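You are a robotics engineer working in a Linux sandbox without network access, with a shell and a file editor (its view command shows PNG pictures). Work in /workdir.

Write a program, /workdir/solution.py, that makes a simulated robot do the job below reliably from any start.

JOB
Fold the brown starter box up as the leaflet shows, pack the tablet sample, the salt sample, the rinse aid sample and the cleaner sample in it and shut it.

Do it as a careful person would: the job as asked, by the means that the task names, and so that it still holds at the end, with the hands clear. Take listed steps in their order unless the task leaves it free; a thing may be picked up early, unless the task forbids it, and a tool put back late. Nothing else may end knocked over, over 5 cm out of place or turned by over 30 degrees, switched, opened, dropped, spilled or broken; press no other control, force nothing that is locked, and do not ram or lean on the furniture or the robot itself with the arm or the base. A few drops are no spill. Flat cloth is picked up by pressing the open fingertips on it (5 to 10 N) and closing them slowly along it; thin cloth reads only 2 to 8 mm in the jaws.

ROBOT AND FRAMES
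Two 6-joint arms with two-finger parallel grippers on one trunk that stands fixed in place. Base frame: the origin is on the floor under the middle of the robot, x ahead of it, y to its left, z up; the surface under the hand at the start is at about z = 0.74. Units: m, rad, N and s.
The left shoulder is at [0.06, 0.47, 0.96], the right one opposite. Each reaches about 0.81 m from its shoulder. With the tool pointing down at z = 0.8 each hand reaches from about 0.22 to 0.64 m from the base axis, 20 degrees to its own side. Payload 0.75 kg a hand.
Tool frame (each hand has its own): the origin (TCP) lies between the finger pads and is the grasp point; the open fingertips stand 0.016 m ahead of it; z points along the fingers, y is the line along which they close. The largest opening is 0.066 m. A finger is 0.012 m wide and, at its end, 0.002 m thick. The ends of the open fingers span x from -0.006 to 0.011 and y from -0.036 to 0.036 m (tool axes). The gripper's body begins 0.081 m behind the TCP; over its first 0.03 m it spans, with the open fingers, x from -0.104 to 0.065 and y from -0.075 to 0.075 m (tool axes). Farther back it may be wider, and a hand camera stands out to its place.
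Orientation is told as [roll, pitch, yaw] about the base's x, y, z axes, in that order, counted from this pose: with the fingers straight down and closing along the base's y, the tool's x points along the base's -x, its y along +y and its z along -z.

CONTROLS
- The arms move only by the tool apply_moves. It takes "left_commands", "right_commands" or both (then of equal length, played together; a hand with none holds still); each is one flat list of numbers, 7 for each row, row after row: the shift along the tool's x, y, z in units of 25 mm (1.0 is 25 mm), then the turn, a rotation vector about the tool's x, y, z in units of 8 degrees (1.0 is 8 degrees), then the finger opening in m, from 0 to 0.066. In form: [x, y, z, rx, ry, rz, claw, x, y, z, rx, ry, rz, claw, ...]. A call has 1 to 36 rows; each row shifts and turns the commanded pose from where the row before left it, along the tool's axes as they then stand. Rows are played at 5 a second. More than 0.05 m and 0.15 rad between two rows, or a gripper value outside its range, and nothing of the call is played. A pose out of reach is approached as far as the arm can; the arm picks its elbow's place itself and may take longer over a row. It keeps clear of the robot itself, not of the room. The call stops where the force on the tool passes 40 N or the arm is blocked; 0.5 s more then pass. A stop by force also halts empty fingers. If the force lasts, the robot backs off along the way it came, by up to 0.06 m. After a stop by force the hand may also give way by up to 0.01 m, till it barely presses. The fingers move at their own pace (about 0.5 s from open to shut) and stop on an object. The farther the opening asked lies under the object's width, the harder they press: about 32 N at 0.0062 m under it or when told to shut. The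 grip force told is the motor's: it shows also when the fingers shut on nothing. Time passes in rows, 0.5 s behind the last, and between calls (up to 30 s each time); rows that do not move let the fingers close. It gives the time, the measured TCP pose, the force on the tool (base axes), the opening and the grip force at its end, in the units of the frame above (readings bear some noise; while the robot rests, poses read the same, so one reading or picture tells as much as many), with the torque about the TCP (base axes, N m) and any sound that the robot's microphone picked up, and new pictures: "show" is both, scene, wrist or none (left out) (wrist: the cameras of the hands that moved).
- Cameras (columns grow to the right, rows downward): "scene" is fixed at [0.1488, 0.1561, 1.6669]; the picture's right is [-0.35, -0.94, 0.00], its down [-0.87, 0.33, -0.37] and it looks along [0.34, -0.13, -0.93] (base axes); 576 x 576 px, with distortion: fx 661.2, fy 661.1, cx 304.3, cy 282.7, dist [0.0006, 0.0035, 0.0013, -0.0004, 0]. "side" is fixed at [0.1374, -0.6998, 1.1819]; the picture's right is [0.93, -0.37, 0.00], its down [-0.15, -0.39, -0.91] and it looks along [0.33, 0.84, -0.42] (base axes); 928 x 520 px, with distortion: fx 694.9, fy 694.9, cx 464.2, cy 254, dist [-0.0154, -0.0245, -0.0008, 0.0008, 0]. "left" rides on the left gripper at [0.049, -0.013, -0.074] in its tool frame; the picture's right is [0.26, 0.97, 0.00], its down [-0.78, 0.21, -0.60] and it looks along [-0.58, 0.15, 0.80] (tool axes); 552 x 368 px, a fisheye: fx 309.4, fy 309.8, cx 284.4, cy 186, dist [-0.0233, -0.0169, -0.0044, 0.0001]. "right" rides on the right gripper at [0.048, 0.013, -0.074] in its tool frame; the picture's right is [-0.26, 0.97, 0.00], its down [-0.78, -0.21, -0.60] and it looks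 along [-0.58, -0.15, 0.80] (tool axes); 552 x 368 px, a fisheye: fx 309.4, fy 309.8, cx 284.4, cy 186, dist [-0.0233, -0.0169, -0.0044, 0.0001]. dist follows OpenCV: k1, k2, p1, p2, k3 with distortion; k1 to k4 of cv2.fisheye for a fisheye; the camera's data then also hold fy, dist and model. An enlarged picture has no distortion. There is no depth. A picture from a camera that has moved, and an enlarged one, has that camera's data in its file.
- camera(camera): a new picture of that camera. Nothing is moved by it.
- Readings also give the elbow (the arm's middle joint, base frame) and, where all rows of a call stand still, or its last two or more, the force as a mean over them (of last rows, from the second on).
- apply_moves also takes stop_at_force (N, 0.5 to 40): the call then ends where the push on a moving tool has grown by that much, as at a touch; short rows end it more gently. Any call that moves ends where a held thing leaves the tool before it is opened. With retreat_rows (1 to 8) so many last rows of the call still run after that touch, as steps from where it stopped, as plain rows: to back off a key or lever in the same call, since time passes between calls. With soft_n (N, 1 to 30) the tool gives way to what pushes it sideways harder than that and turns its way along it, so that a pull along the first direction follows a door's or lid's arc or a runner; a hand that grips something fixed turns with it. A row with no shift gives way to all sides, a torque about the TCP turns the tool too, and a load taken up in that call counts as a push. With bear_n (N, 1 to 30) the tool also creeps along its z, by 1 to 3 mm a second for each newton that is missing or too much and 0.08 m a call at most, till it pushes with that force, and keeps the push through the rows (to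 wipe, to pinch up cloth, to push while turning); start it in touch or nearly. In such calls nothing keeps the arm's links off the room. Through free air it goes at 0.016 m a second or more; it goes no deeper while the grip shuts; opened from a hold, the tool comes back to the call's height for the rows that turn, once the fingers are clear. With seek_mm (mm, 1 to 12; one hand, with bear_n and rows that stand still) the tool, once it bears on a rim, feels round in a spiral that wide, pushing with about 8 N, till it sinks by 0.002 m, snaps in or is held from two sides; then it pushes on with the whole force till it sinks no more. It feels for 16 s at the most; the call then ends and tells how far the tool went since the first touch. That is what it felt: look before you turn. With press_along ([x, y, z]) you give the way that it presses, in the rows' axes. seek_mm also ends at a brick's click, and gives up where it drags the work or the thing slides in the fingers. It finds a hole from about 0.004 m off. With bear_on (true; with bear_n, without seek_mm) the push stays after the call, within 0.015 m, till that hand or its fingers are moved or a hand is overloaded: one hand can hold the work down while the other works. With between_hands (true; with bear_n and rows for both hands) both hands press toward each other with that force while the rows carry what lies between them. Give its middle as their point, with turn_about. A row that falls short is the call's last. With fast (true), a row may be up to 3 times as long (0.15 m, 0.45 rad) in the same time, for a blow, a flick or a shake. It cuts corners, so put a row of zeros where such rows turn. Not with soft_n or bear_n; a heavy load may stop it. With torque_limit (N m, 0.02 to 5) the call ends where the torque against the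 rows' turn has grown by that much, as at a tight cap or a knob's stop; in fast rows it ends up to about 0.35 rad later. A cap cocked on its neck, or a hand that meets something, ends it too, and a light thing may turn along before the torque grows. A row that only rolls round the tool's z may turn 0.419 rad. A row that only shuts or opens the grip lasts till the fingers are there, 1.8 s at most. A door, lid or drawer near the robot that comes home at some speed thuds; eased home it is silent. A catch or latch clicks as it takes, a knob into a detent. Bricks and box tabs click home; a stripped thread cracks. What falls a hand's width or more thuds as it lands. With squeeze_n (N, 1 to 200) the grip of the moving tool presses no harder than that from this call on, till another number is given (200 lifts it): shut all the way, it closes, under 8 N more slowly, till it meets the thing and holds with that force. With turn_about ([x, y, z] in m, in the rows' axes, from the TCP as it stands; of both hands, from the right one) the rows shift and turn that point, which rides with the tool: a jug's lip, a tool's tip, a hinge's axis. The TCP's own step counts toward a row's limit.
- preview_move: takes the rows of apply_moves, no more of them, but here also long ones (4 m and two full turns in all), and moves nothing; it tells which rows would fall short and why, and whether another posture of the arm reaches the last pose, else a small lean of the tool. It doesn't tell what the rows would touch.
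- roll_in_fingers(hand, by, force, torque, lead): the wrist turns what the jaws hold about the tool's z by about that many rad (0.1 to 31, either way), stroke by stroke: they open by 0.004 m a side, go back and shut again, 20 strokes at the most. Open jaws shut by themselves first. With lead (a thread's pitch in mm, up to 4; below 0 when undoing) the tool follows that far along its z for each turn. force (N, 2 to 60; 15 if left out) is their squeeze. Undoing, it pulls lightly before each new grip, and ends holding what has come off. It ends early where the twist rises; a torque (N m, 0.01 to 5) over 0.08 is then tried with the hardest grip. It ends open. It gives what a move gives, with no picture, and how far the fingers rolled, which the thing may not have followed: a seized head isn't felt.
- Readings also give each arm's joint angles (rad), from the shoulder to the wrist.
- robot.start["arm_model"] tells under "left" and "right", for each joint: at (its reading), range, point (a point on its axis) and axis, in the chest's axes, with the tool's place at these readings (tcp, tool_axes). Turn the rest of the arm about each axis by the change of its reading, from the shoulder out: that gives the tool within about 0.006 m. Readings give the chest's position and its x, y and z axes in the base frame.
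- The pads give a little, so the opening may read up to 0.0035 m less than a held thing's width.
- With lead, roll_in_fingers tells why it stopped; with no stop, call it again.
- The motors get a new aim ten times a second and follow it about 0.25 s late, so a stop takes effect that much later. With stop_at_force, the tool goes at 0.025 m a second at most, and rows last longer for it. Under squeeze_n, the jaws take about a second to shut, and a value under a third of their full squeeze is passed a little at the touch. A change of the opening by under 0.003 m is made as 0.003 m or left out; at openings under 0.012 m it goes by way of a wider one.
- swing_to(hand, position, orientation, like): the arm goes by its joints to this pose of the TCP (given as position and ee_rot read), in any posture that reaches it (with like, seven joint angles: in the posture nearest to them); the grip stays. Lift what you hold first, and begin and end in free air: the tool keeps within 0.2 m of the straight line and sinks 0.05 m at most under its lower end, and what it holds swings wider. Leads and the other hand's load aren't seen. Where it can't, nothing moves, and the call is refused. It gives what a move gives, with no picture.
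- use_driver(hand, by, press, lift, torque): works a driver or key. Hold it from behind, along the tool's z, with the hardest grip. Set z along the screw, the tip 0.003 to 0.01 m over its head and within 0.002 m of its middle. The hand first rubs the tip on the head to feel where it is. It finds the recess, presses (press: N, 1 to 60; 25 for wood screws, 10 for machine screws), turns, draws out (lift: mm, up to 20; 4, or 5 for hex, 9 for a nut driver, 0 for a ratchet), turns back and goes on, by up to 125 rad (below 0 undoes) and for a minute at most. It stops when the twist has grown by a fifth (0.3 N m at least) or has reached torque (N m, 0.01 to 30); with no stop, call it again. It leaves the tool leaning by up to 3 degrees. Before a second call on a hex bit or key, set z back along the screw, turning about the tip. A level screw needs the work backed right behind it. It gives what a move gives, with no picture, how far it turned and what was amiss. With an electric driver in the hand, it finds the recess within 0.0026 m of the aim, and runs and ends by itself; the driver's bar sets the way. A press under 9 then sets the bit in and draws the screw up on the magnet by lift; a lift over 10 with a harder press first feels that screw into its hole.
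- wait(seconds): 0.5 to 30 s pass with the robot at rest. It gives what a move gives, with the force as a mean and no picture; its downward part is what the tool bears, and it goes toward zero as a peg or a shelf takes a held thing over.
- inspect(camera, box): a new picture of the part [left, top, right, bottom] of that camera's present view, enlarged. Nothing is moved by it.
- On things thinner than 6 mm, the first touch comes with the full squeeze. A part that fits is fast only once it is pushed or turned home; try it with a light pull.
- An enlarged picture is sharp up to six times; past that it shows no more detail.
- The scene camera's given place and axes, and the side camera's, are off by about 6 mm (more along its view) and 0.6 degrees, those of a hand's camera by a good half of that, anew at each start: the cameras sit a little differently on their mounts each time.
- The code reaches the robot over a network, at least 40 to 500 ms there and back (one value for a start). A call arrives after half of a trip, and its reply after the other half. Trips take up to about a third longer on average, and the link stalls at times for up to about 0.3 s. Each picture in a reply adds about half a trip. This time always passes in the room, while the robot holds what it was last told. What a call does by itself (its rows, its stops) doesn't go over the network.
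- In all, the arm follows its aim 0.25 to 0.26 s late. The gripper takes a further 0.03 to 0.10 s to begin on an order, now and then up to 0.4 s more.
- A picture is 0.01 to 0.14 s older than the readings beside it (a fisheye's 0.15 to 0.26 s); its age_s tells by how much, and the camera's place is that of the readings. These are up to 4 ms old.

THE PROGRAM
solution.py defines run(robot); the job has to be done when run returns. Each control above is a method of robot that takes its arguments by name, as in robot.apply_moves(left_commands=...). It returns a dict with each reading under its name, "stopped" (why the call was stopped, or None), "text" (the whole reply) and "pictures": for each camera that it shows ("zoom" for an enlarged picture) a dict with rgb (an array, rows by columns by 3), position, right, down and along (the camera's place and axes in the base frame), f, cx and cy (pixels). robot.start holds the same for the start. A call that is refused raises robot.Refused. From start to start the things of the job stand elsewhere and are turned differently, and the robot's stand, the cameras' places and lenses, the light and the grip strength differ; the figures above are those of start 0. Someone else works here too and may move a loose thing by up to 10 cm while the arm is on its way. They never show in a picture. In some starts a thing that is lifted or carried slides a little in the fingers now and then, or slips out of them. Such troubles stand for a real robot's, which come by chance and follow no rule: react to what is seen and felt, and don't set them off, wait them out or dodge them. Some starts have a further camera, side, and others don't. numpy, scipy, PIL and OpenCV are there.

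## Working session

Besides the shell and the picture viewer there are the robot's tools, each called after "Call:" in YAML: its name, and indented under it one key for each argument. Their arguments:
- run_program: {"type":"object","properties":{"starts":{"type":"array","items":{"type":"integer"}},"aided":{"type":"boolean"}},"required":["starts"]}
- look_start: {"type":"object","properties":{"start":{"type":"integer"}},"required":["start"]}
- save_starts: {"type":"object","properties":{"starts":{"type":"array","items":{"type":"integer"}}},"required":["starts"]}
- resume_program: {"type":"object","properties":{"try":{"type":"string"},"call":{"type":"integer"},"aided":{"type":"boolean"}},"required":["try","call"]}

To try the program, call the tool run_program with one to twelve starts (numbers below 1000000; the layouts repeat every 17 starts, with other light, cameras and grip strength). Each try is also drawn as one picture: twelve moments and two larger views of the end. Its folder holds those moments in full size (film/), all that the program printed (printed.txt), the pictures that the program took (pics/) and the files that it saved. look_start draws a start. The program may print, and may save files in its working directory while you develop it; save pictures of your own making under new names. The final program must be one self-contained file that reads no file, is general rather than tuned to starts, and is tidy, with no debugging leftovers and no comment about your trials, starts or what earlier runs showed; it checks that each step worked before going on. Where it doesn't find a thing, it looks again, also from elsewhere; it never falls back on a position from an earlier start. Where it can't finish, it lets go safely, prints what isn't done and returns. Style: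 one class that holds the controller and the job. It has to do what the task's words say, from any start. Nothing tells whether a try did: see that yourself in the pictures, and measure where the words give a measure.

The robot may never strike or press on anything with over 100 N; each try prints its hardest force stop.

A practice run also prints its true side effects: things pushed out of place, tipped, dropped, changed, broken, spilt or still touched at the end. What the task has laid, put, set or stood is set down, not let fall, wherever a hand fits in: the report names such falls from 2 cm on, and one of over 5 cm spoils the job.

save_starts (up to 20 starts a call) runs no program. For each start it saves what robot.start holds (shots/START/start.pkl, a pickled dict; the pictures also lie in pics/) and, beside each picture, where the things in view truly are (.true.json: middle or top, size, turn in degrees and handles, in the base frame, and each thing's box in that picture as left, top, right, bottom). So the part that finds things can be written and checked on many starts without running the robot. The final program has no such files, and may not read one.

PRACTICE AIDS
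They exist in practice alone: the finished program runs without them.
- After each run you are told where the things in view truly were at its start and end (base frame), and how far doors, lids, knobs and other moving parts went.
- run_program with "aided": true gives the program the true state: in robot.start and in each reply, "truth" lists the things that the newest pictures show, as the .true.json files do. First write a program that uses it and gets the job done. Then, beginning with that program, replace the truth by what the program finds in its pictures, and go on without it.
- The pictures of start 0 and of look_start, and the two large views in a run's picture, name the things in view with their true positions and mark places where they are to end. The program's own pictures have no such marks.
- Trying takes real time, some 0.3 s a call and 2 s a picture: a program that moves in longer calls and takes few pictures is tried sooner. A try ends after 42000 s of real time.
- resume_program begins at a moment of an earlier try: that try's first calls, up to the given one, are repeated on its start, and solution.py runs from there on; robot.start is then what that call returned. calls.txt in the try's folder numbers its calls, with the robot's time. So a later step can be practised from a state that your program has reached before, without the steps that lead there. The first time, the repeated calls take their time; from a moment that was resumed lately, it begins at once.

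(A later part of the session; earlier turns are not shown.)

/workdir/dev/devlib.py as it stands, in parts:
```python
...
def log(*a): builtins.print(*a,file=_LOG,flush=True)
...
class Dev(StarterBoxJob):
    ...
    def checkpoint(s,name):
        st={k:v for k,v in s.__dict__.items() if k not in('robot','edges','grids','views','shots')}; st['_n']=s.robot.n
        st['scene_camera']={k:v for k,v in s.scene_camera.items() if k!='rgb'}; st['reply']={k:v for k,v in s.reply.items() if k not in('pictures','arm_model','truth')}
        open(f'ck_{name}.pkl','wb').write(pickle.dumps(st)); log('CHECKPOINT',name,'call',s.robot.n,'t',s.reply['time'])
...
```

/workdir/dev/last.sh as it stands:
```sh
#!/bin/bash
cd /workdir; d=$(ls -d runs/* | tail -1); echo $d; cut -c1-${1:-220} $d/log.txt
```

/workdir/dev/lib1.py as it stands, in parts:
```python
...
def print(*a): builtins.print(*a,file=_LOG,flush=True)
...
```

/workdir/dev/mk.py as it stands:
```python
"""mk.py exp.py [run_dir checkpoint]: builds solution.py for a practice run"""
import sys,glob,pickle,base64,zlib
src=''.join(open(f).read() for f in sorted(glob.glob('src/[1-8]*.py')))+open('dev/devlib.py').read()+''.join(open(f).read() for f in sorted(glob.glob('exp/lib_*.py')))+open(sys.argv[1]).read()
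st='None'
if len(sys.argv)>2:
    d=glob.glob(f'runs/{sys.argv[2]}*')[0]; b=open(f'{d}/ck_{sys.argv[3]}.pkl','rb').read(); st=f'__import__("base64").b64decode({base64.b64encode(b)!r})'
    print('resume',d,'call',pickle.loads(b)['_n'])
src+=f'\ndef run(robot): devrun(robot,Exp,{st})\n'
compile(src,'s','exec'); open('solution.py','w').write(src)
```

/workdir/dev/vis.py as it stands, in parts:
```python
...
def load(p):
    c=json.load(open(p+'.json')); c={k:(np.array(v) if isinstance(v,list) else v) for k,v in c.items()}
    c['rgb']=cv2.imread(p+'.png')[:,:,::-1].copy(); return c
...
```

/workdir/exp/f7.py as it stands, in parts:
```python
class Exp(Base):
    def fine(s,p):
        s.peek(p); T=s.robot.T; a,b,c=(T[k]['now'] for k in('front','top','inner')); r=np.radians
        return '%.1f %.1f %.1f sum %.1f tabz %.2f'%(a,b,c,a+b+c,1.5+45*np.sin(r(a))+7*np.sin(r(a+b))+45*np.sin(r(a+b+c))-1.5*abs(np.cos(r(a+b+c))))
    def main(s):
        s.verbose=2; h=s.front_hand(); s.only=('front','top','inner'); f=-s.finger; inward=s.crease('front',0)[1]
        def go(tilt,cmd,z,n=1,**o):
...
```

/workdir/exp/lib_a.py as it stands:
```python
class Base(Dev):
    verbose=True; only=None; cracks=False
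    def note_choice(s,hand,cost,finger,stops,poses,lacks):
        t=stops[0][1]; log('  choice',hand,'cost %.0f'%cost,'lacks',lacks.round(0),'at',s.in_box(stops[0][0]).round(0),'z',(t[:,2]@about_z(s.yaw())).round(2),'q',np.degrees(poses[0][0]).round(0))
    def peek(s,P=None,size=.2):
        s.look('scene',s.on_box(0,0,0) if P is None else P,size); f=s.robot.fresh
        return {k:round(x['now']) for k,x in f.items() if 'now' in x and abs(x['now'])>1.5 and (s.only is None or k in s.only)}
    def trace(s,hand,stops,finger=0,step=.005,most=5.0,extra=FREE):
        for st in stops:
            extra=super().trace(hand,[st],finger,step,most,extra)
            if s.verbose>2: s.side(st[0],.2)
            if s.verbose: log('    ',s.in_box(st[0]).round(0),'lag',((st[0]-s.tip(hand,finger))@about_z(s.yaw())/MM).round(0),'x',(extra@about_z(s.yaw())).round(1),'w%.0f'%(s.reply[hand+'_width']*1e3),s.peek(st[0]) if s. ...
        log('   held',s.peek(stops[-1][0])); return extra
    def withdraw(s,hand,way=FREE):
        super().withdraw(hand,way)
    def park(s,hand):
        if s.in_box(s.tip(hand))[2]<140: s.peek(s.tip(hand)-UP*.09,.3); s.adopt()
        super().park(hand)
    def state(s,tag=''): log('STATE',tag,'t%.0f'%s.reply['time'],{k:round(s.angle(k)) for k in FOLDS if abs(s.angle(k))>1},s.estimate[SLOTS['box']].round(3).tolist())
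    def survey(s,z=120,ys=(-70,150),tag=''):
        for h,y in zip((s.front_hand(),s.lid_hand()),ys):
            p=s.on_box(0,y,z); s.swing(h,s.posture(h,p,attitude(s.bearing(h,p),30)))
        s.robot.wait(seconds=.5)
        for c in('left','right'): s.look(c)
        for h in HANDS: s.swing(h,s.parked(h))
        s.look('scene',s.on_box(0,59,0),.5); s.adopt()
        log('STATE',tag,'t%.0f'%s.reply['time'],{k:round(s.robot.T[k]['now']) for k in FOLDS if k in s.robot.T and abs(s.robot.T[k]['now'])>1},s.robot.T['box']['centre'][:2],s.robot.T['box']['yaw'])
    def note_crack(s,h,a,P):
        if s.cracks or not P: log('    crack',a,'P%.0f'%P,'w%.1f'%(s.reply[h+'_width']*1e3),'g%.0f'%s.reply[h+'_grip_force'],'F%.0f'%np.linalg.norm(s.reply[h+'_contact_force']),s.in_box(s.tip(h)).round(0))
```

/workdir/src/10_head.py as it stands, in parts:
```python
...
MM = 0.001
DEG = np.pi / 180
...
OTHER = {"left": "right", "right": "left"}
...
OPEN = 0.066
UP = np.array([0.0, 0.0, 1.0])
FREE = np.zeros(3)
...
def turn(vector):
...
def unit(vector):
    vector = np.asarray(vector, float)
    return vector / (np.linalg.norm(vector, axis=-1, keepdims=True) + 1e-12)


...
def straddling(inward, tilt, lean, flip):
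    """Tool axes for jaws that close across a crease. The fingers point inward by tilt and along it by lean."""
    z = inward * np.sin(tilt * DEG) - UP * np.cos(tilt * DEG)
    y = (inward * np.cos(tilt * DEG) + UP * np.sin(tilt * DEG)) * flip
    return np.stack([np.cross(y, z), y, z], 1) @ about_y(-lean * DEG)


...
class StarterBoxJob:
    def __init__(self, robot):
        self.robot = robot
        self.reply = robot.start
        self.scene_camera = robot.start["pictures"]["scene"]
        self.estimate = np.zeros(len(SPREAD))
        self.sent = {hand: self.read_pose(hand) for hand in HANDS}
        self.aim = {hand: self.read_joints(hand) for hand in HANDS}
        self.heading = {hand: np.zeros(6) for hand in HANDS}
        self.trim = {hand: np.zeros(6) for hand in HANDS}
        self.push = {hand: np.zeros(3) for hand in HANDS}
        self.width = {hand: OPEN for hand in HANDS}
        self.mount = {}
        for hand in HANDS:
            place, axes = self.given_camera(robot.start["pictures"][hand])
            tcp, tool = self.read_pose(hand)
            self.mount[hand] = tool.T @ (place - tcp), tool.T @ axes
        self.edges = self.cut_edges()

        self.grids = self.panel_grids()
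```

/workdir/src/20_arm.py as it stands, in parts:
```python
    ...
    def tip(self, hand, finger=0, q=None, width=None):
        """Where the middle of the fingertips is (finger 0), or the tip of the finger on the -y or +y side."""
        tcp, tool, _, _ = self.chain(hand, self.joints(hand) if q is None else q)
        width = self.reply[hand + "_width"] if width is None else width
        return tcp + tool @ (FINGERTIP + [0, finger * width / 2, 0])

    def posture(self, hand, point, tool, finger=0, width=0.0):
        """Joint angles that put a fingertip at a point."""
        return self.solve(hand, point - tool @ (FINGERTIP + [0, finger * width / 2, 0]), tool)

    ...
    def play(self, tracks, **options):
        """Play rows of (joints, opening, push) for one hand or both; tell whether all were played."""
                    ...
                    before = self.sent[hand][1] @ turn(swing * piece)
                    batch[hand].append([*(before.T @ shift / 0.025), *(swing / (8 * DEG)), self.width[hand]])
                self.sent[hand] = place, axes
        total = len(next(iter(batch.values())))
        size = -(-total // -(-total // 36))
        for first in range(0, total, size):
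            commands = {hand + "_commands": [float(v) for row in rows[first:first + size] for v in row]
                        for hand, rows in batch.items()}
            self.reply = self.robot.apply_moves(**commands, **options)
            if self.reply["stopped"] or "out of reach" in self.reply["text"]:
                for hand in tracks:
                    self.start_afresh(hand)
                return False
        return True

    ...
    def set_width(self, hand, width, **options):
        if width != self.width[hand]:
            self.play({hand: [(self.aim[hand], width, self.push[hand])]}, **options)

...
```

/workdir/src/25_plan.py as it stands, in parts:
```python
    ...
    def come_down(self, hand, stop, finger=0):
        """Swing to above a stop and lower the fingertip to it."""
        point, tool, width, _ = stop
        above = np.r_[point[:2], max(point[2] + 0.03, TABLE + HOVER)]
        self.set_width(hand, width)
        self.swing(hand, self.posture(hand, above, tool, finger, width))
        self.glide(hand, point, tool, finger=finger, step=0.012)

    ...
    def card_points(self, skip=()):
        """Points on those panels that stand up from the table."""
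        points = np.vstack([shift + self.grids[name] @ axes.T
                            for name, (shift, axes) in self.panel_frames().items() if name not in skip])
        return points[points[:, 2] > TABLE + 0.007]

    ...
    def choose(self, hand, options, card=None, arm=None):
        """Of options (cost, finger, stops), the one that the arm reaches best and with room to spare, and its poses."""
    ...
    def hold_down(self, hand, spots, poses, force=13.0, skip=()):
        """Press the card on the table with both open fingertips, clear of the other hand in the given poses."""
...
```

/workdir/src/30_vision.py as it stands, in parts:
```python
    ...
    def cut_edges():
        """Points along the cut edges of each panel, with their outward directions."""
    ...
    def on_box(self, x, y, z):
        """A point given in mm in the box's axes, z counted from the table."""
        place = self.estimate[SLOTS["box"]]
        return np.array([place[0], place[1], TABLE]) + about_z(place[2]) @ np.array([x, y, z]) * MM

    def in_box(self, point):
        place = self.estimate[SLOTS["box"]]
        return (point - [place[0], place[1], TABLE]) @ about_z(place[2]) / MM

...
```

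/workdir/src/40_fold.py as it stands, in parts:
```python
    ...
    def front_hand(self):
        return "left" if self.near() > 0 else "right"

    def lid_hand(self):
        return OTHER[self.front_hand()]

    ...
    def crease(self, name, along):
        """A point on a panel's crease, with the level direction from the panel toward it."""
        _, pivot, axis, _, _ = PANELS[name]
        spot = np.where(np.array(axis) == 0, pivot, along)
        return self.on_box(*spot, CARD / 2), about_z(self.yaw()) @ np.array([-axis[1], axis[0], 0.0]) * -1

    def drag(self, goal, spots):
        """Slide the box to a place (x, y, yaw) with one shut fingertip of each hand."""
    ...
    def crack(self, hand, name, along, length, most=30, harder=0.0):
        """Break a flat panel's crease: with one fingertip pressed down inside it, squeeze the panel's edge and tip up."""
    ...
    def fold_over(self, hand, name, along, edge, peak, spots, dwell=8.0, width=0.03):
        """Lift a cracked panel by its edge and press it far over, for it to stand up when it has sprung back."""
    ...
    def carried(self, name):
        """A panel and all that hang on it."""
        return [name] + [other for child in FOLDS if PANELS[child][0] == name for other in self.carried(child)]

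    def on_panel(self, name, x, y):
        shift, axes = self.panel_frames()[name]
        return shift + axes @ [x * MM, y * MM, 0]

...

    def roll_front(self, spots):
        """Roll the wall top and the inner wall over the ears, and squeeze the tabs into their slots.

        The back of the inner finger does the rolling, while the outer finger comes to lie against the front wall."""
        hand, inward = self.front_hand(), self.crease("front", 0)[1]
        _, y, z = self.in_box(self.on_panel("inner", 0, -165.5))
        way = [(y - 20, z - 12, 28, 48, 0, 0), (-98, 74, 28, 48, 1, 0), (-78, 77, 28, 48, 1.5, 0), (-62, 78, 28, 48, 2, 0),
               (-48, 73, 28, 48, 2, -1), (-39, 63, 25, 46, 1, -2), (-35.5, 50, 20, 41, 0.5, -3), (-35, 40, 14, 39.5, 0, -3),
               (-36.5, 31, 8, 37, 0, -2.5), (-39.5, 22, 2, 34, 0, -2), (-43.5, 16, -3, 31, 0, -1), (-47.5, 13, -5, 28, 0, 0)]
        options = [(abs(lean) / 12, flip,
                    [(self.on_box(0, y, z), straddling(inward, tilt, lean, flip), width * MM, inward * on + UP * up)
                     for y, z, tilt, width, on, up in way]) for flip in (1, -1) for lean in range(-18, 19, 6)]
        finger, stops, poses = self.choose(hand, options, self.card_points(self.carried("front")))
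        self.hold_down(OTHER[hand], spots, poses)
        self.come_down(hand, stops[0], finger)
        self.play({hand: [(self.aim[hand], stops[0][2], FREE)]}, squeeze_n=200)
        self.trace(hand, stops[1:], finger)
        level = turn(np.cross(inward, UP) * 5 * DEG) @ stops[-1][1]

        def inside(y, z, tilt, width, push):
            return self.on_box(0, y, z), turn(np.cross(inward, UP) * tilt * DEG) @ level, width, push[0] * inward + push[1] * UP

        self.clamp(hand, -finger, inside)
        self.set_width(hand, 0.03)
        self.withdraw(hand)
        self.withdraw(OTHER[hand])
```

Call:
resume_program:
  try: "041_start3"
  call: 558
  aided: true

```text
start 3: the program ran to its end; ended at 889 s after 22 calls; force stops 0; side effects: none; picture: runs/043_start3/film.png
truly, at the start (base frame, m): brown starter box middle [0.395, -0.025, 0.741], turned 179.0 degrees; tablet sample middle [0.606, -0.083, 0.749], turned 175.0 degrees; brown starter box inside top [0.395, -0.026, 0.743], turned 179.0 degrees; salt sample middle [0.604, 0.042, 0.749], turned -166.0 degrees; rinse aid sample middle [0.677, -0.167, 0.749], turned -104.0 degrees; cleaner sample middle [0.595, -0.258, 0.749], turned 136.0 degrees; brown starter box front wall middle [0.396, 0.07, 0.741], turned to -0.0 degrees (shut 90.0, open 0.0); brown starter box wall top middle [0.396, 0.096, 0.741], turned to -0.0 degrees (shut 90.0, open 0.0); brown starter box right front ear middle [0.282, 0.074, 0.741], turned to -0.0 degrees (shut 90.0, open 0.0); brown starter box lid middle [0.392, -0.208, 0.741], turned to -0.0 degrees (shut 90.0, open 0.0); brown starter box inner wall middle [0.397, 0.121, 0.741], turned to 0.0 degrees (shut 90.0, open 0.0); brown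 starter box right side middle [0.28, -0.023, 0.741], turned to 0.0 degrees (shut 90.0, open 0.0); brown starter box lid flap middle [0.391, -0.292, 0.741], turned to 0.0 degrees (shut 90.0, open 0.0); brown starter box right lid wing middle [0.288, -0.209, 0.741], turned to 0.0 degrees (shut 90.0, open 0.0); brown starter box back wall middle [0.393, -0.119, 0.741], turned to -0.0 degrees (shut 90.0, open 0.0); brass hose adapter middle [0.358, 0.212, 0.759], turned -90.0 degrees
truly, at the end (base frame, m): brown starter box middle [0.395, -0.001, 0.742], turned 179.0 degrees; tablet sample middle [0.606, -0.083, 0.749], turned 175.0 degrees; brown starter box inside top [0.395, -0.003, 0.743], turned 179.0 degrees; salt sample middle [0.604, 0.042, 0.749], turned -166.0 degrees; rinse aid sample middle [0.677, -0.167, 0.749], turned -104.0 degrees; cleaner sample middle [0.595, -0.258, 0.749], turned 136.0 degrees; brown starter box inner wall middle [0.397, 0.064, 0.766], turned to 99.5 degrees (shut 90.0, open 0.0); brown starter box front wall middle [0.397, 0.071, 0.764], turned to 89.5 degrees (shut 90.0, open 0.0); brown starter box wall top middle [0.397, 0.067, 0.787], turned to 79.4 degrees (shut 90.0, open 0.0); brown starter box back wall middle [0.394, -0.095, 0.742], turned to -0.0 degrees (shut 90.0, open 0.0); brown starter box left front ear middle [0.46, 0.066, 0.764], turned to 89.6 degrees (shut 90.0, open 0.0); brown starter box right front ear middle [0.334, 0.069, 0.764], turned to 89.6 degrees (shut 90.0, open 0.0); brown starter box right back ear middle [0.328, -0.072, 0.764], turned to 81.7 degrees (shut 90.0, open 0.0); brown starter box left back ear middle [0.46, -0.076, 0.764], turned to 78.6 degrees (shut 90.0, open 0.0); brown starter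 box right side middle [0.304, 0.001, 0.764], turned to 90.1 degrees (shut 90.0, open 0.0); brown starter box left side middle [0.487, -0.003, 0.764], turned to 90.1 degrees (shut 90.0, open 0.0)
truly, parts that move: brown starter box front wall turns from 90 (shut) to 0 (open) degrees: -0 at the start, -0 to 90.6 on the way, 89.5 at the end; brown starter box wall top turns from 90 (shut) to 0 (open) degrees: -0 at the start, -0 to 97.4 on the way, 79.4 at the end; brown starter box right front ear turns from 90 (shut) to 0 (open) degrees: -0 at the start, -0 to 90 on the way, 89.6 at the end; brown starter box lid turns from 90 (shut) to 0 (open) degrees: -0 at the start, -0 to -0 on the way, 0 at the end; brown starter box inner wall turns from 90 (shut) to 0 (open) degrees: 0 at the start, 0 to 110.5 on the way, 99.5 at the end; brown starter box right side turns from 90 (shut) to 0 (open) degrees: 0 at the start, 0 to 90.1 on the way, 90.1 at the end; brown starter box lid flap turns from 90 (shut) to 0 (open) degrees: 0 at the start, 0 to 0 on the way, 0 at the end; brown starter box right lid wing turns from 90 (shut) to 0 (open) degrees: 0 at the start, 0 to 0 on the way, 0 at the end
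```

```bash
cd /workdir; dev/last.sh 200
```

```text
runs/043_start3
  tilt 0 cmd 36.0 w36.3 g1 [ -2. -74.  22.] [ -2. -38.  22.] 87.7 96.0 36.7 sum 220.4 tabz 15.70
  tilt -12 cmd 38.0 w36.3 g1 [ -2. -77.  20.] [ -2. -41.  13.] 88.3 97.4 48.2 sum 233.9 tabz 8.54
  tilt -12 cmd 30.0 w29.0 g3 [ -2. -75.  19.] [ -2. -47.  13.] 90.5 97.3 54.9 sum 242.7 tabz 4.87
  tilt -12 cmd 25.0 w26.0 g3 [ -1. -77.  19.] [ -1. -51.  14.] 90.5 96.9 58.7 sum 246.1 tabz 3.85
  tilt -12 cmd 0.0 w10.3 g31 [ -5. -73.  21.] [ -5. -63.  19.] 90.6 69.8 110.3 sum 270.7 tabz 3.83
  tilt -12 cmd 0.0 w10.1 g30 [ -2. -75.  21.] [ -2. -65.  20.] 90.5 69.5 110.5 sum 270.5 tabz 3.88
  tilt -16 cmd 0.0 w11.5 g33 [ -2. -77.  24.] [ -2. -65.  21.] 90.6 75.5 104.8 sum 270.9 tabz 3.16
   TEXT call 573 heard: click, click
  tilt -20 cmd 0.0 w13.1 g33 [ -2. -78.  25.] [ -2. -66.  21.] 90.6 79.6 100.9 sum 271.1 tabz 2.67
  tilt -10 cmd 0.0 w9.9 g30 [ -2. -76.  19.] [ -2. -66.  17.] 90.5 79.6 100.9 sum 271.0 tabz 2.68
  tilt 0 cmd 0.0 w8.5 g25 [ -3. -74.  17.] [ -3. -65.  17.] 89.6 79.6 100.9 sum 270.1 tabz 2.81
CHECKPOINT end call 578 t 886.7
{'inner': 100, 'front': 90, 'top': 79}
```

```bash
cd /workdir; python3 - <<'EOF'
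import json,glob,pickle
for s in range(17):
    T={}
    for f in glob.glob(f'shots/{s}/**/*.true.json',recursive=True):
        t=json.load(open(f)); t=t['things'] if isinstance(t,dict) else t
        for x in t: T[x['name']]=x
    b=T['brown starter box']
    o='%2d box %.0f %.0f y%.0f |'%(s,b['centre'][0]*1e3,b['centre'][1]*1e3,b['yaw'])
    for n,x in T.items():
        if 'sample' in n: o+=' %s %.0f,%.0f'%(n[0],x['centre'][0]*1e3,x['centre'][1]*1e3)
    o+=' |'
    for n,x in T.items():
        if 'sample' not in n and 'starter' not in n:
            c=x.get('centre') or x.get('top')
            if c[0]<.62 and abs(c[1])<.45: o+=' %s %.0f,%.0f[%s]'%(n.split()[-1][:6],c[0]*1e3,c[1]*1e3,'x'.join('%.0f'%(v*1e3) for v in x.get('size',[])))
    print(o)
print(pickle.load(open('shots/0/start.pkl','rb')).keys())
EOF
```

```text
 0 box 390 51 y156 | t 607,236 s 627,69 r 633,-105 c 535,-166 | adapte 358,312[34x34x38] coil 446,329[36x51x30] strain 348,375[19x19x20]
 1 box 405 105 y176 | t 585,256 s 627,126 r 592,-25 c 610,-139 |
 2 box 418 -124 y-179 | t 667,157 s 630,-95 r 554,70 c 670,-219 | adapte 358,212[34x34x38] coil 446,229[36x51x30] strain 348,275[19x19x20]
 3 box 395 -25 y179 | t 606,-83 s 604,42 r 677,-167 c 595,-258 | adapte 358,212[34x34x38]
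 4 box 368 -49 y151 | t 554,244 s 619,115 r 547,-94 c 665,-121 | adapte 358,312[34x34x38] coil 446,329[36x51x30] strain 348,375[19x19x20]
 5 box 378 -123 y-1 | t 614,151 s 561,38 r 602,-102 c 658,-312 |
 6 box 399 90 y160 | t 622,137 s 639,243 r 593,-91 c 556,-172 | adapte 358,312[34x34x38]
 7 box 379 -50 y162 | t 583,183 s 560,-197 r 572,77 c 648,-222 |
 8 box 368 -8 y-156 | t 673,-124 s 525,195 r 590,-15 c 630,-212 |
 9 box 445 59 y27 | t 657,218 s 657,123 r 592,-120 c 677,-156 | adapte 408,362[34x34x38] coil 496,379[36x51x30] strain 398,425[19x19x20]
10 box 415 12 y-174 | t 655,252 s 629,135 r 673,-157 c 729,-252 | adapte 408,312[34x34x38] coil 496,329[36x51x30] strain 398,375[19x19x20]
11 box 367 -141 y170 | t 529,119 s 550,16 r 602,-72 c 555,-207 | adapte 358,212[34x34x38] coil 446,229[36x51x30]
12 box 428 80 y171 | t 618,274 s 638,182 r 638,-112 c 628,62 | adapte 358,362[34x34x38]
13 box 407 -20 y153 | t 592,169 s 600,-82 r 615,-185 c 632,-266 | adapte 358,212[34x34x38]
14 box 456 46 y144 | t 689,316 s 629,231 r 510,-207 c 640,-136 | adapte 408,362[34x34x38] coil 496,379[36x51x30] strain 398,425[19x19x20]
15 box 420 73 y152 | t 622,220 s 669,130 r 623,-113 c 590,-37 | adapte 358,412[34x34x38]
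16 box 413 -31 y9 | t 568,232 s 628,-77 r 637,-148 c 616,66 |
dict_keys(['stopped', 'text', 'time', 'left_position', 'left_ee_rot', 'left_contact_force', 'left_wrist_torque', 'left_width', 'left_grip_force', 'left_joint angles', 'left_elbow', 'right_position', 'right_ee_rot', 'right_contact_force', 'right_wrist_torque', 'right_width', 'right_grip_force', 'right_joint angles', 'right_elbow', 'chest position', 'chest axes', 'pictures', 'arm_model'])
```

View /workdir/start0/pics/000_scene.png

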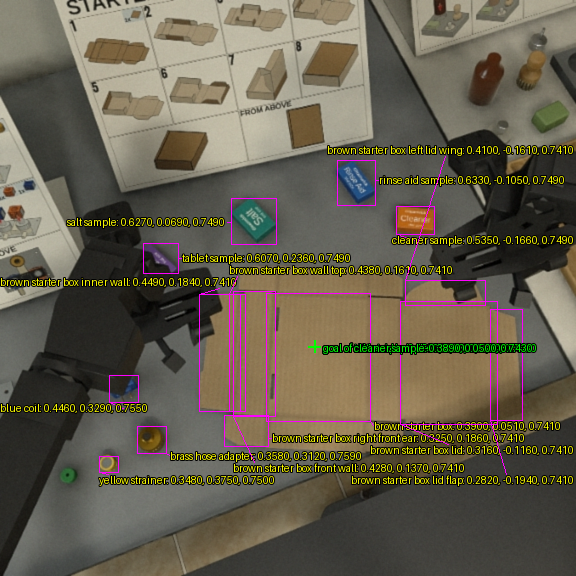

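```bash
cd /workdir; python3 - <<'EOF'
s=open('src/40_fold.py').read()
a=s.index("    def roll_front(")
s=s[:a]+'''    def roll_front(self, spots):
        """Roll the wall top and the inner wall over the ears, and squeeze the tabs into their slots.

        The back of the inner finger does the rolling. It lets the front wall lean out a little, so that the wall top
        slides over the ears and draws the sides upright."""
        hand, inward = self.front_hand(), self.crease("front", 0)[1]
        _, y, z = self.in_box(self.on_panel("inner", 0, -165.5))
        way = [(y - 20, z - 12, 28, 48, 0, 0), (-98, 74, 28, 48, 1, 0), (-78, 77, 28, 48, 1.5, 0), (-62, 78, 28, 48, 2, 0),
               (-49, 72, 28, 52, 2, -1), (-41, 62, 25, 56, 1.5, -2), (-38, 51, 20, 58, 0.5, -2.5), (-39, 43, 15, 58, 0.5, -3),
               (-39, 35, 10, 50, 0, -3), (-39, 27, 3, 39, 0, -3), (-40, 19, -5, 37, 0, -2), (-42, 13, -12, 37, 0, -1)]
        options = [(abs(lean) / 12, flip,
                    [(self.on_box(0, y, z), straddling(inward, tilt, lean, flip), width * MM, inward * on + UP * up)
                     for y, z, tilt, width, on, up in way]) for flip in (1, -1) for lean in range(-18, 19, 6)]
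        finger, stops, poses = self.choose(hand, options, self.card_points(self.carried("front")))
        self.hold_down(OTHER[hand], spots, poses)
        self.come_down(hand, stops[0], finger)
        self.play({hand: [(self.aim[hand], stops[0][2], FREE)]}, squeeze_n=200)
        self.trace(hand, stops[1:], finger)
        clicks = self.clicks
        for tilt, order in ((-12, 0.03), (-12, 0.025), (-12, 0), (-16, 0), (-20, 0), (-24, 0), (-28, 0), (-12, 0), (0, 0),
                            (-12, 0), (-20, 0), (-28, 0)):
            tool = turn(np.cross(inward, UP) * (tilt + 12) * DEG) @ stops[-1][1]
            point = self.on_box(0, -73, 47) + unit(tool[:, 2] - np.cross(inward, UP) * (np.cross(inward, UP) @ tool[:, 2])) * 0.032
            goal = self.posture(hand, point, tool, -finger, max(order, self.reply[hand + "_width"]))
            self.play({hand: [(q, order, FREE) for q in np.linspace(self.aim[hand], goal, 4)[[1, 2, 3, 3]]]})
            self.note_clamp(hand, tilt)
            if self.clicks >= clicks + 2:
                break
        self.set_width(hand, OPEN)
        self.withdraw(hand)
        self.withdraw(OTHER[hand])
        return self.clicks >= clicks + 2

    def note_clamp(self, hand, tilt):
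        pass
'''
open('src/40_fold.py','w').write(s)
s=open('src/20_arm.py').read()
s=s.replace('''            self.reply = self.robot.apply_moves(**commands, **options)
''','''            self.reply = self.robot.apply_moves(**commands, **options)
            self.clicks += sum(line.count("click") for line in self.reply["text"].splitlines() if "heard" in line)
''')
open('src/20_arm.py','w').write(s)
s=open('src/10_head.py').read()
s=s.replace('''        self.mount = {}
''','''        self.clicks = 0
        self.mount = {}
''').replace("self.cut_edges()\n\n","self.cut_edges()\n")
s=s.rstrip('\n')+'\n\n'
open('src/10_head.py','w').write(s)
s=open('exp/lib_a.py').read()
s=s.replace("verbose=True;","clicks=0; verbose=True;")
s+='''    def fine(s,p):
        s.peek(p); T=s.robot.T; a,b,c=(T[k]['now'] for k in('front','top','inner'))
        return '%.1f %.1f %.1f'%(a,b,c)
    def note_clamp(s,h,t): log('    clamp',t,'w%.1f'%(s.reply[h+'_width']*1e3),'g%.0f'%s.reply[h+'_grip_force'],s.in_box(s.tip(h)).round(0),s.fine(s.tip(h)))
'''
open('exp/lib_a.py','w').write(s)
EOF
cat > exp/f8.py <<'EOF'
class Exp(Base):
    def main(s):
        s.verbose=2; F,B=s.front_hand(),s.lid_hand(); s.only=('front','top','inner','side+','side-')
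        ok=s.roll_front([(abs(y-40)/8+abs(x)/10,(x,y)) for x in(-15,0,15) for y in(40,50,58)])
        s.state(ok); s.survey(); s.checkpoint('front')
        if not ok: return
        s.verbose=0; s.only=('wing+','wing-','flap','lid','back')
        s.drag(np.array([.40,.09,np.pi]),{F:(0,10),B:(0,200)}); s.survey()
        s.checkpoint('moved')
        s.crack(B,'wing+',196,.0375); s.state('crack')
        s.crack(B,'flap',0,.0365); s.state('crack')
        s.checkpoint('cracked')
        s.fold_over(B,'wing+',196,s.on_panel('wing+',124.5,196),148,[(abs(x+20)/10+abs(y-170)/15,(x,y)) for x in(-50,-25,0,20) for y in(130,145,160,175)]); s.state()
        s.fold_over(B,'flap',0,s.on_panel('flap',0,286),155,[(abs(x)/10+abs(y-180)/15,(x,y)) for x in(-25,0,25) for y in(130,145,160,175)]); s.state()
        s.checkpoint('flap')
        s.drag(np.array([.36,.09,np.pi]),{F:(0,10),B:(0,180)}); s.survey()
        s.fold_over(B,'wing-',196,s.on_panel('wing-',-124.5,196),148,[(abs(x-20)/10+abs(y-170)/15,(x,y)) for x in(50,25,0,-20) for y in(130,145,160,175)]); s.state()
        s.survey(); s.checkpoint('wings')
EOF
python3 dev/mk.py exp/f8.py 035 raised
```

```text
resume runs/035_start3 call 527
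```

Call:
resume_program:
  try: "035_start3"
  call: 527
  aided: true

```text
start 3: the program ran to its end; ended at 1193 s after 238 calls; force stops 1, the hardest at 40 N; side effects: none; picture: runs/044_start3/film.png
truly, at the start (base frame, m): brown starter box middle [0.395, -0.025, 0.741], turned 179.0 degrees; tablet sample middle [0.606, -0.083, 0.749], turned 175.0 degrees; brown starter box inside top [0.395, -0.026, 0.743], turned 179.0 degrees; salt sample middle [0.604, 0.042, 0.749], turned -166.0 degrees; rinse aid sample middle [0.677, -0.167, 0.749], turned -104.0 degrees; cleaner sample middle [0.595, -0.258, 0.749], turned 136.0 degrees; brown starter box front wall middle [0.396, 0.07, 0.741], turned to -0.0 degrees (shut 90.0, open 0.0); brown starter box wall top middle [0.396, 0.096, 0.741], turned to -0.0 degrees (shut 90.0, open 0.0); brown starter box right front ear middle [0.282, 0.074, 0.741], turned to -0.0 degrees (shut 90.0, open 0.0); brown starter box lid middle [0.392, -0.208, 0.741], turned to -0.0 degrees (shut 90.0, open 0.0); brown starter box inner wall middle [0.397, 0.121, 0.741], turned to 0.0 degrees (shut 90.0, open 0.0); brown starter box right side middle [0.28, -0.023, 0.741], turned to 0.0 degrees (shut 90.0, open 0.0); brown starter box lid flap middle [0.391, -0.292, 0.741], turned to 0.0 degrees (shut 90.0, open 0.0); brown starter box right lid wing middle [0.288, -0.209, 0.741], turned to 0.0 degrees (shut 90.0, open 0.0); brown starter box back wall middle [0.393, -0.119, 0.741], turned to -0.0 degrees (shut 90.0, open 0.0); brass hose adapter middle [0.358, 0.212, 0.759], turned -90.0 degrees
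truly, at the end (base frame, m): brown starter box middle [0.37, 0.085, 0.742], turned -179.0 degrees; tablet sample middle [0.606, -0.083, 0.749], turned 175.0 degrees; brown starter box inside top [0.37, 0.084, 0.743], turned -179.0 degrees; salt sample middle [0.604, 0.042, 0.749], turned -166.0 degrees; rinse aid sample middle [0.677, -0.167, 0.749], turned -104.0 degrees; cleaner sample middle [0.595, -0.258, 0.749], turned 136.0 degrees; green flow restrictor middle [0.353, 0.33, 0.746], turned -90.0 degrees; inlet valve body middle [0.452, 0.44, 0.765], turned -90.0 degrees; yellow strainer middle [0.348, 0.275, 0.75], turned -90.0 degrees; orange coil middle [0.446, 0.311, 0.755], turned -95.0 degrees; bamboo tray middle [0.423, -0.563, 0.751], turned -90.0 degrees; steel plunger middle [0.433, 0.588, 0.765], turned -90.0 degrees; brass hose adapter middle [0.358, 0.214, 0.759], turned -89.0 degrees; plunger block middle [0.433, 0.61, 0.748], turned -90.0 degrees; blue coil middle [0.446, 0.229, 0.755], turned -83.0 degrees; brown starter box wall top middle [0.369, 0.154, 0.787], turned to 80.0 degrees (shut 90.0, open 0.0)
truly, parts that move: brown starter box front wall turns from 90 (shut) to 0 (open) degrees: -0 at the start, -0 to 91.8 on the way, 89.4 at the end; brown starter box wall top turns from 90 (shut) to 0 (open) degrees: -0 at the start, -0 to 97.9 on the way, 80 at the end; brown starter box right front ear turns from 90 (shut) to 0 (open) degrees: -0 at the start, -0 to 101.7 on the way, 89.6 at the end; brown starter box lid turns from 90 (shut) to 0 (open) degrees: -0 at the start, -0 to 0.3 on the way, 0 at the end; brown starter box inner wall turns from 90 (shut) to 0 (open) degrees: 0 at the start, 0 to 111.2 on the way, 99 at the end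; brown starter box right side turns from 90 (shut) to 0 (open) degrees: 0 at the start, 0 to 90.1 on the way, 89.9 at the end; brown starter box lid flap turns from 90 (shut) to 0 (open) degrees: 0 at the start, 0 to 149.7 on the way, 88.7 at the end; brown starter box right lid wing turns from 90 (shut) to 0 (open) degrees: 0 at the start, 0 to 136.3 on the way, 80.5 at the end
```

```bash
cd /workdir; dev/last.sh 200
```

```text
runs/044_start3
  choice left cost 0 lacks [0. 0. 0. 0.] at [  -0. -147.   64.] z [ 0.    0.47 -0.88] q [-31.  27. 109. -42.  37.   3.]
  choice right cost 6 lacks [0. 0. 0. 0.] at [ 0. 40.  6.] z [-0.08 -0.64 -0.77] q [  43.   41.  100.   77.   25. -108.]
     [ -0. -98.  74.] lag [ 1. -2. -0.] x [ 0.7 -0.9  0.7] w48 {'inner': 2, 'top': 21, 'front': 64, 'side+': 82, 'side-': 74}
     [  0. -78.  77.] lag [-0. -2. -1.] x [ 0.8 -1.2  0.7] w48 {'inner': 2, 'top': 21, 'front': 78, 'side+': 82, 'side-': 74}
     [ -0. -62.  78.] lag [-2. -3. -1.] x [ 0.5 -1.4  0.3] w48 {'inner': 4, 'top': 23, 'front': 89, 'side+': 82, 'side-': 74}
     [ -0. -49.  72.] lag [-2. -2. -1.] x [ 0.2 -1.3 -0. ] w52 {'inner': 9, 'top': 34, 'front': 91, 'side+': 82, 'side-': 75}
     [ -0. -41.  62.] lag [-2. -2. -0.] x [ 0.2 -1.7  0. ] w55 {'top': 52, 'inner': 12, 'front': 92, 'side+': 82, 'side-': 79}
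     [ -0. -38.  51.] lag [-2.  1.  4.] x [ 0.1 -1.7  1. ] w59 {'top': 82, 'inner': 13, 'front': 85, 'side+': 87, 'side-': 87}
     [  0. -39.  43.] lag [-1.  1.  2.] x [ 0.  -1.7  1.7] w59 {'top': 94, 'front': 85, 'inner': 12, 'side+': 90, 'side-': 90}
     [  0. -39.  35.] lag [ 0.  2. -1.] x [-0.6 -0.7  0.7] w50 {'top': 92, 'inner': 23, 'front': 85, 'side+': 90, 'side-': 90}
     [  0. -39.  27.] lag [3. 2. 1.] x [-0.1 -0.9  1.2] w40 {'top': 97, 'inner': 33, 'front': 88, 'side+': 90, 'side-': 90}
     [ -0. -40.  19.] lag [ 4.  1. -5.] x [-0.  -0.7 -0.2] w37 {'top': 97, 'inner': 36, 'front': 88, 'side+': 90, 'side-': 90}
     [  0. -42.  13.] lag [ 3.  0. -4.] x [ 0.2 -0.8 -1.1] w37 {'inner': 44, 'top': 98, 'front': 88, 'side+': 90, 'side-': 90}
   held {'inner': 44, 'top': 98, 'front': 88, 'side+': 90, 'side-': 90}
    clamp -12 w30.4 g3 [ -3. -61.  18.] 89.6 97.9 51.0
   STOP call 563 stopped in row 3 (left hand): the held thing left the tool; the commanded pose is now the measured one
    clamp -12 w21.9 g22 [ -4. -64.  18.] 90.6 85.4 75.1
    clamp -12 w10.1 g33 [ -5. -66.  20.] 90.5 68.9 111.2
    clamp -16 w11.5 g33 [ -2. -69.  22.] 90.6 74.1 106.2
   TEXT call 569 heard: click, click
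    clamp -20 w13.1 g33 [ -1. -69.  23.] 90.6 80.0 100.5
   STOP call 574 stopped (left hand): the force on the tool passed its limit at 40 N (the readings are from after the stop); the commanded pose is now the measured one
STATE True t889 {'front': 89, 'top': 80, 'inner': 99, 'side+': 90, 'ear+': 90, 'rear+': 82, 'side-': 89, 'ear-': 90, 'rear-': 79, 'wing-': 20} [0.395, -0.003, -3.142]
STATE  t898 {'front': 89, 'top': 80, 'inner': 99, 'side+': 90, 'ear+': 90, 'rear+': 82, 'side-': 89, 'ear-': 90, 'rear-': 79} [0.395, -0.003] -180.0
CHECKPOINT front call 584 t 897.8
  choice left cost 0 lacks [0. 0. 0. 0.] at [ 0. 10.  3.] z [-0.16  0.2  -0.97] q [-56.  52.  67.   1.  46.  -4.]
  choice right cost 29 lacks [ 0.  0.  0. 13.] at [  0. 200.   3.] z [-0.06 -0.06 -1.  ] q [ 38.  32. 106.   1.  37.  85.]
STATE  t943 {'front': 89, 'top': 80, 'inner': 99, 'side+': 90, 'ear+': 90, 'rear+': 82, 'side-': 89, 'ear-': 90, 'rear-': 79, 'wing-': 20} [0.403, 0.079] -178.0
CHECKPOINT moved call 614 t 942.6
  choice right cost 0 lacks [0. 0. 0. 0.] at [ 70. 196.   3.] z [ 0.  0. -1.] q [ 54.  34. 102.   0.  44. 142.]
STATE crack t973 {'front': 89, 'top': 80, 'inner': 99, 'side+': 90, 'ear+': 90, 'rear+': 82, 'wing+': 17, 'side-': 89, 'ear-': 90, 'rear-': 79, 'wing-': 20} [0.412, 0.081, -3.089]
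  choice right cost 0 lacks [0. 0. 0. 0.] at [ -0. 232.   3.] z [ 0.  0. -1.] q [38. 40. 90.  0. 50. 35.]
STATE crack t1007 {'front': 89, 'top': 80, 'inner': 99, 'flap': 20, 'side+': 90, 'ear+': 90, 'rear+': 82, 'wing+': 17, 'side-': 89, 'ear-': 90, 'rear-': 78, 'wing-': 20} [0.412, 0.087, -3.089]
CHECKPOINT cracked call 648 t 1007.2
  choice right cost 0 lacks [0. 0. 0. 0.] at [125. 196.   2.] z [-0.47  0.   -0.88] q [ 67.  32. 113. -51.  33.  17.]
  choice left cost 8 lacks [0. 0. 0. 0.] at [-50. 145.   6.] z [-0.06  0.64 -0.77] q [-45.  60.  59. -43.  35.  67.]
   held {'wing+': 134, 'wing-': 20, 'flap': 20}
STATE  t1055 {'front': 89, 'top': 80, 'inner': 99, 'flap': 20, 'side+': 90, 'ear+': 90, 'rear+': 82, 'wing+': 80, 'side-': 89, 'ear-': 90, 'rear-': 78, 'wing-': 20} [0.413, 0.086, -3.089]
  choice right cost 0 lacks [0. 0. 0. 0.] at [ -0. 286.   2.] z [ 0.   -0.47 -0.88] q [ 26.  36. 104.  45.  38. -13.]
  choice left cost 8 lacks [0. 0. 0. 0.] at [  0. 145.   7.] z [ 0.17  0.69 -0.71] q [-44.  60.  62. -56.  45.  93.]
   held {'flap': 147, 'wing+': 80, 'wing-': 20}
STATE  t1097 {'front': 89, 'top': 80, 'inner': 99, 'flap': 89, 'side+': 90, 'ear+': 90, 'rear+': 82, 'wing+': 80, 'side-': 89, 'ear-': 90, 'rear-': 78, 'wing-': 20} [0.414, 0.085, -3.089]
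CHECKPOINT flap call 700 t 1097.1
  choice left cost 0 lacks [0. 0. 0. 0.] at [ 0. 10.  3.] z [-0.16  0.21 -0.97] q [-48.  42.  87.  -1.  36.   3.]
  choice right cost 0 lacks [0. 0. 0. 0.] at [  0. 180.   3.] z [-0.18 -0.19 -0.97] q [46. 41. 90.  1. 34. -4.]
STATE  t1137 {'front': 89, 'top': 80, 'inner': 99, 'flap': 89, 'side+': 90, 'ear+': 90, 'rear+': 82, 'wing+': 80, 'side-': 89, 'ear-': 90, 'rear-': 78, 'wing-': 20} [0.37, 0.087] -180.0
  choice right cost 4 lacks [0. 0. 0. 0.] at [-125.  196.    5.] z [ 0.36 -0.64 -0.68] q [ 24.  61.  60.  50.  73. -77.]
  choice left cost 2 lacks [0. 0. 0. 0.] at [ 25. 160.   5.] z [-0.09  0.41 -0.91] q [-60.  52.  70. -13.  35.  26.]
   held {'wing-': 9, 'flap': 89, 'wing+': 80}
STATE  t1185 {'front': 89, 'top': 80, 'inner': 99, 'flap': 89, 'side+': 90, 'ear+': 90, 'rear+': 82, 'wing+': 80, 'side-': 89, 'ear-': 90, 'rear-': 78, 'wing-': 9} [0.37, 0.085, -3.124]
STATE  t1193 {'front': 89, 'top': 80, 'inner': 99, 'flap': 89, 'side+': 90, 'ear+': 90, 'rear+': 82, 'wing+': 80, 'side-': 89, 'ear-': 90, 'rear-': 78, 'wing-': 9} [0.37, 0.085] -179.0
CHECKPOINT wings call 765 t 1193.0
```

```bash
cd /workdir; sed -n '568,578p' runs/044*/calls.txt | cut -c1-260
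```

```text
568 877.8 s inspect
569 879.2 s apply_moves
570 879.3 s inspect
571 880.6 s apply_moves
572 883.3 s apply_moves
573 883.4 s inspect
574 884.5 s swing_to
575 887.5 s apply_moves
576 889.3 s swing_to
577 891.5 s swing_to
578 893.2 s swing_to
```

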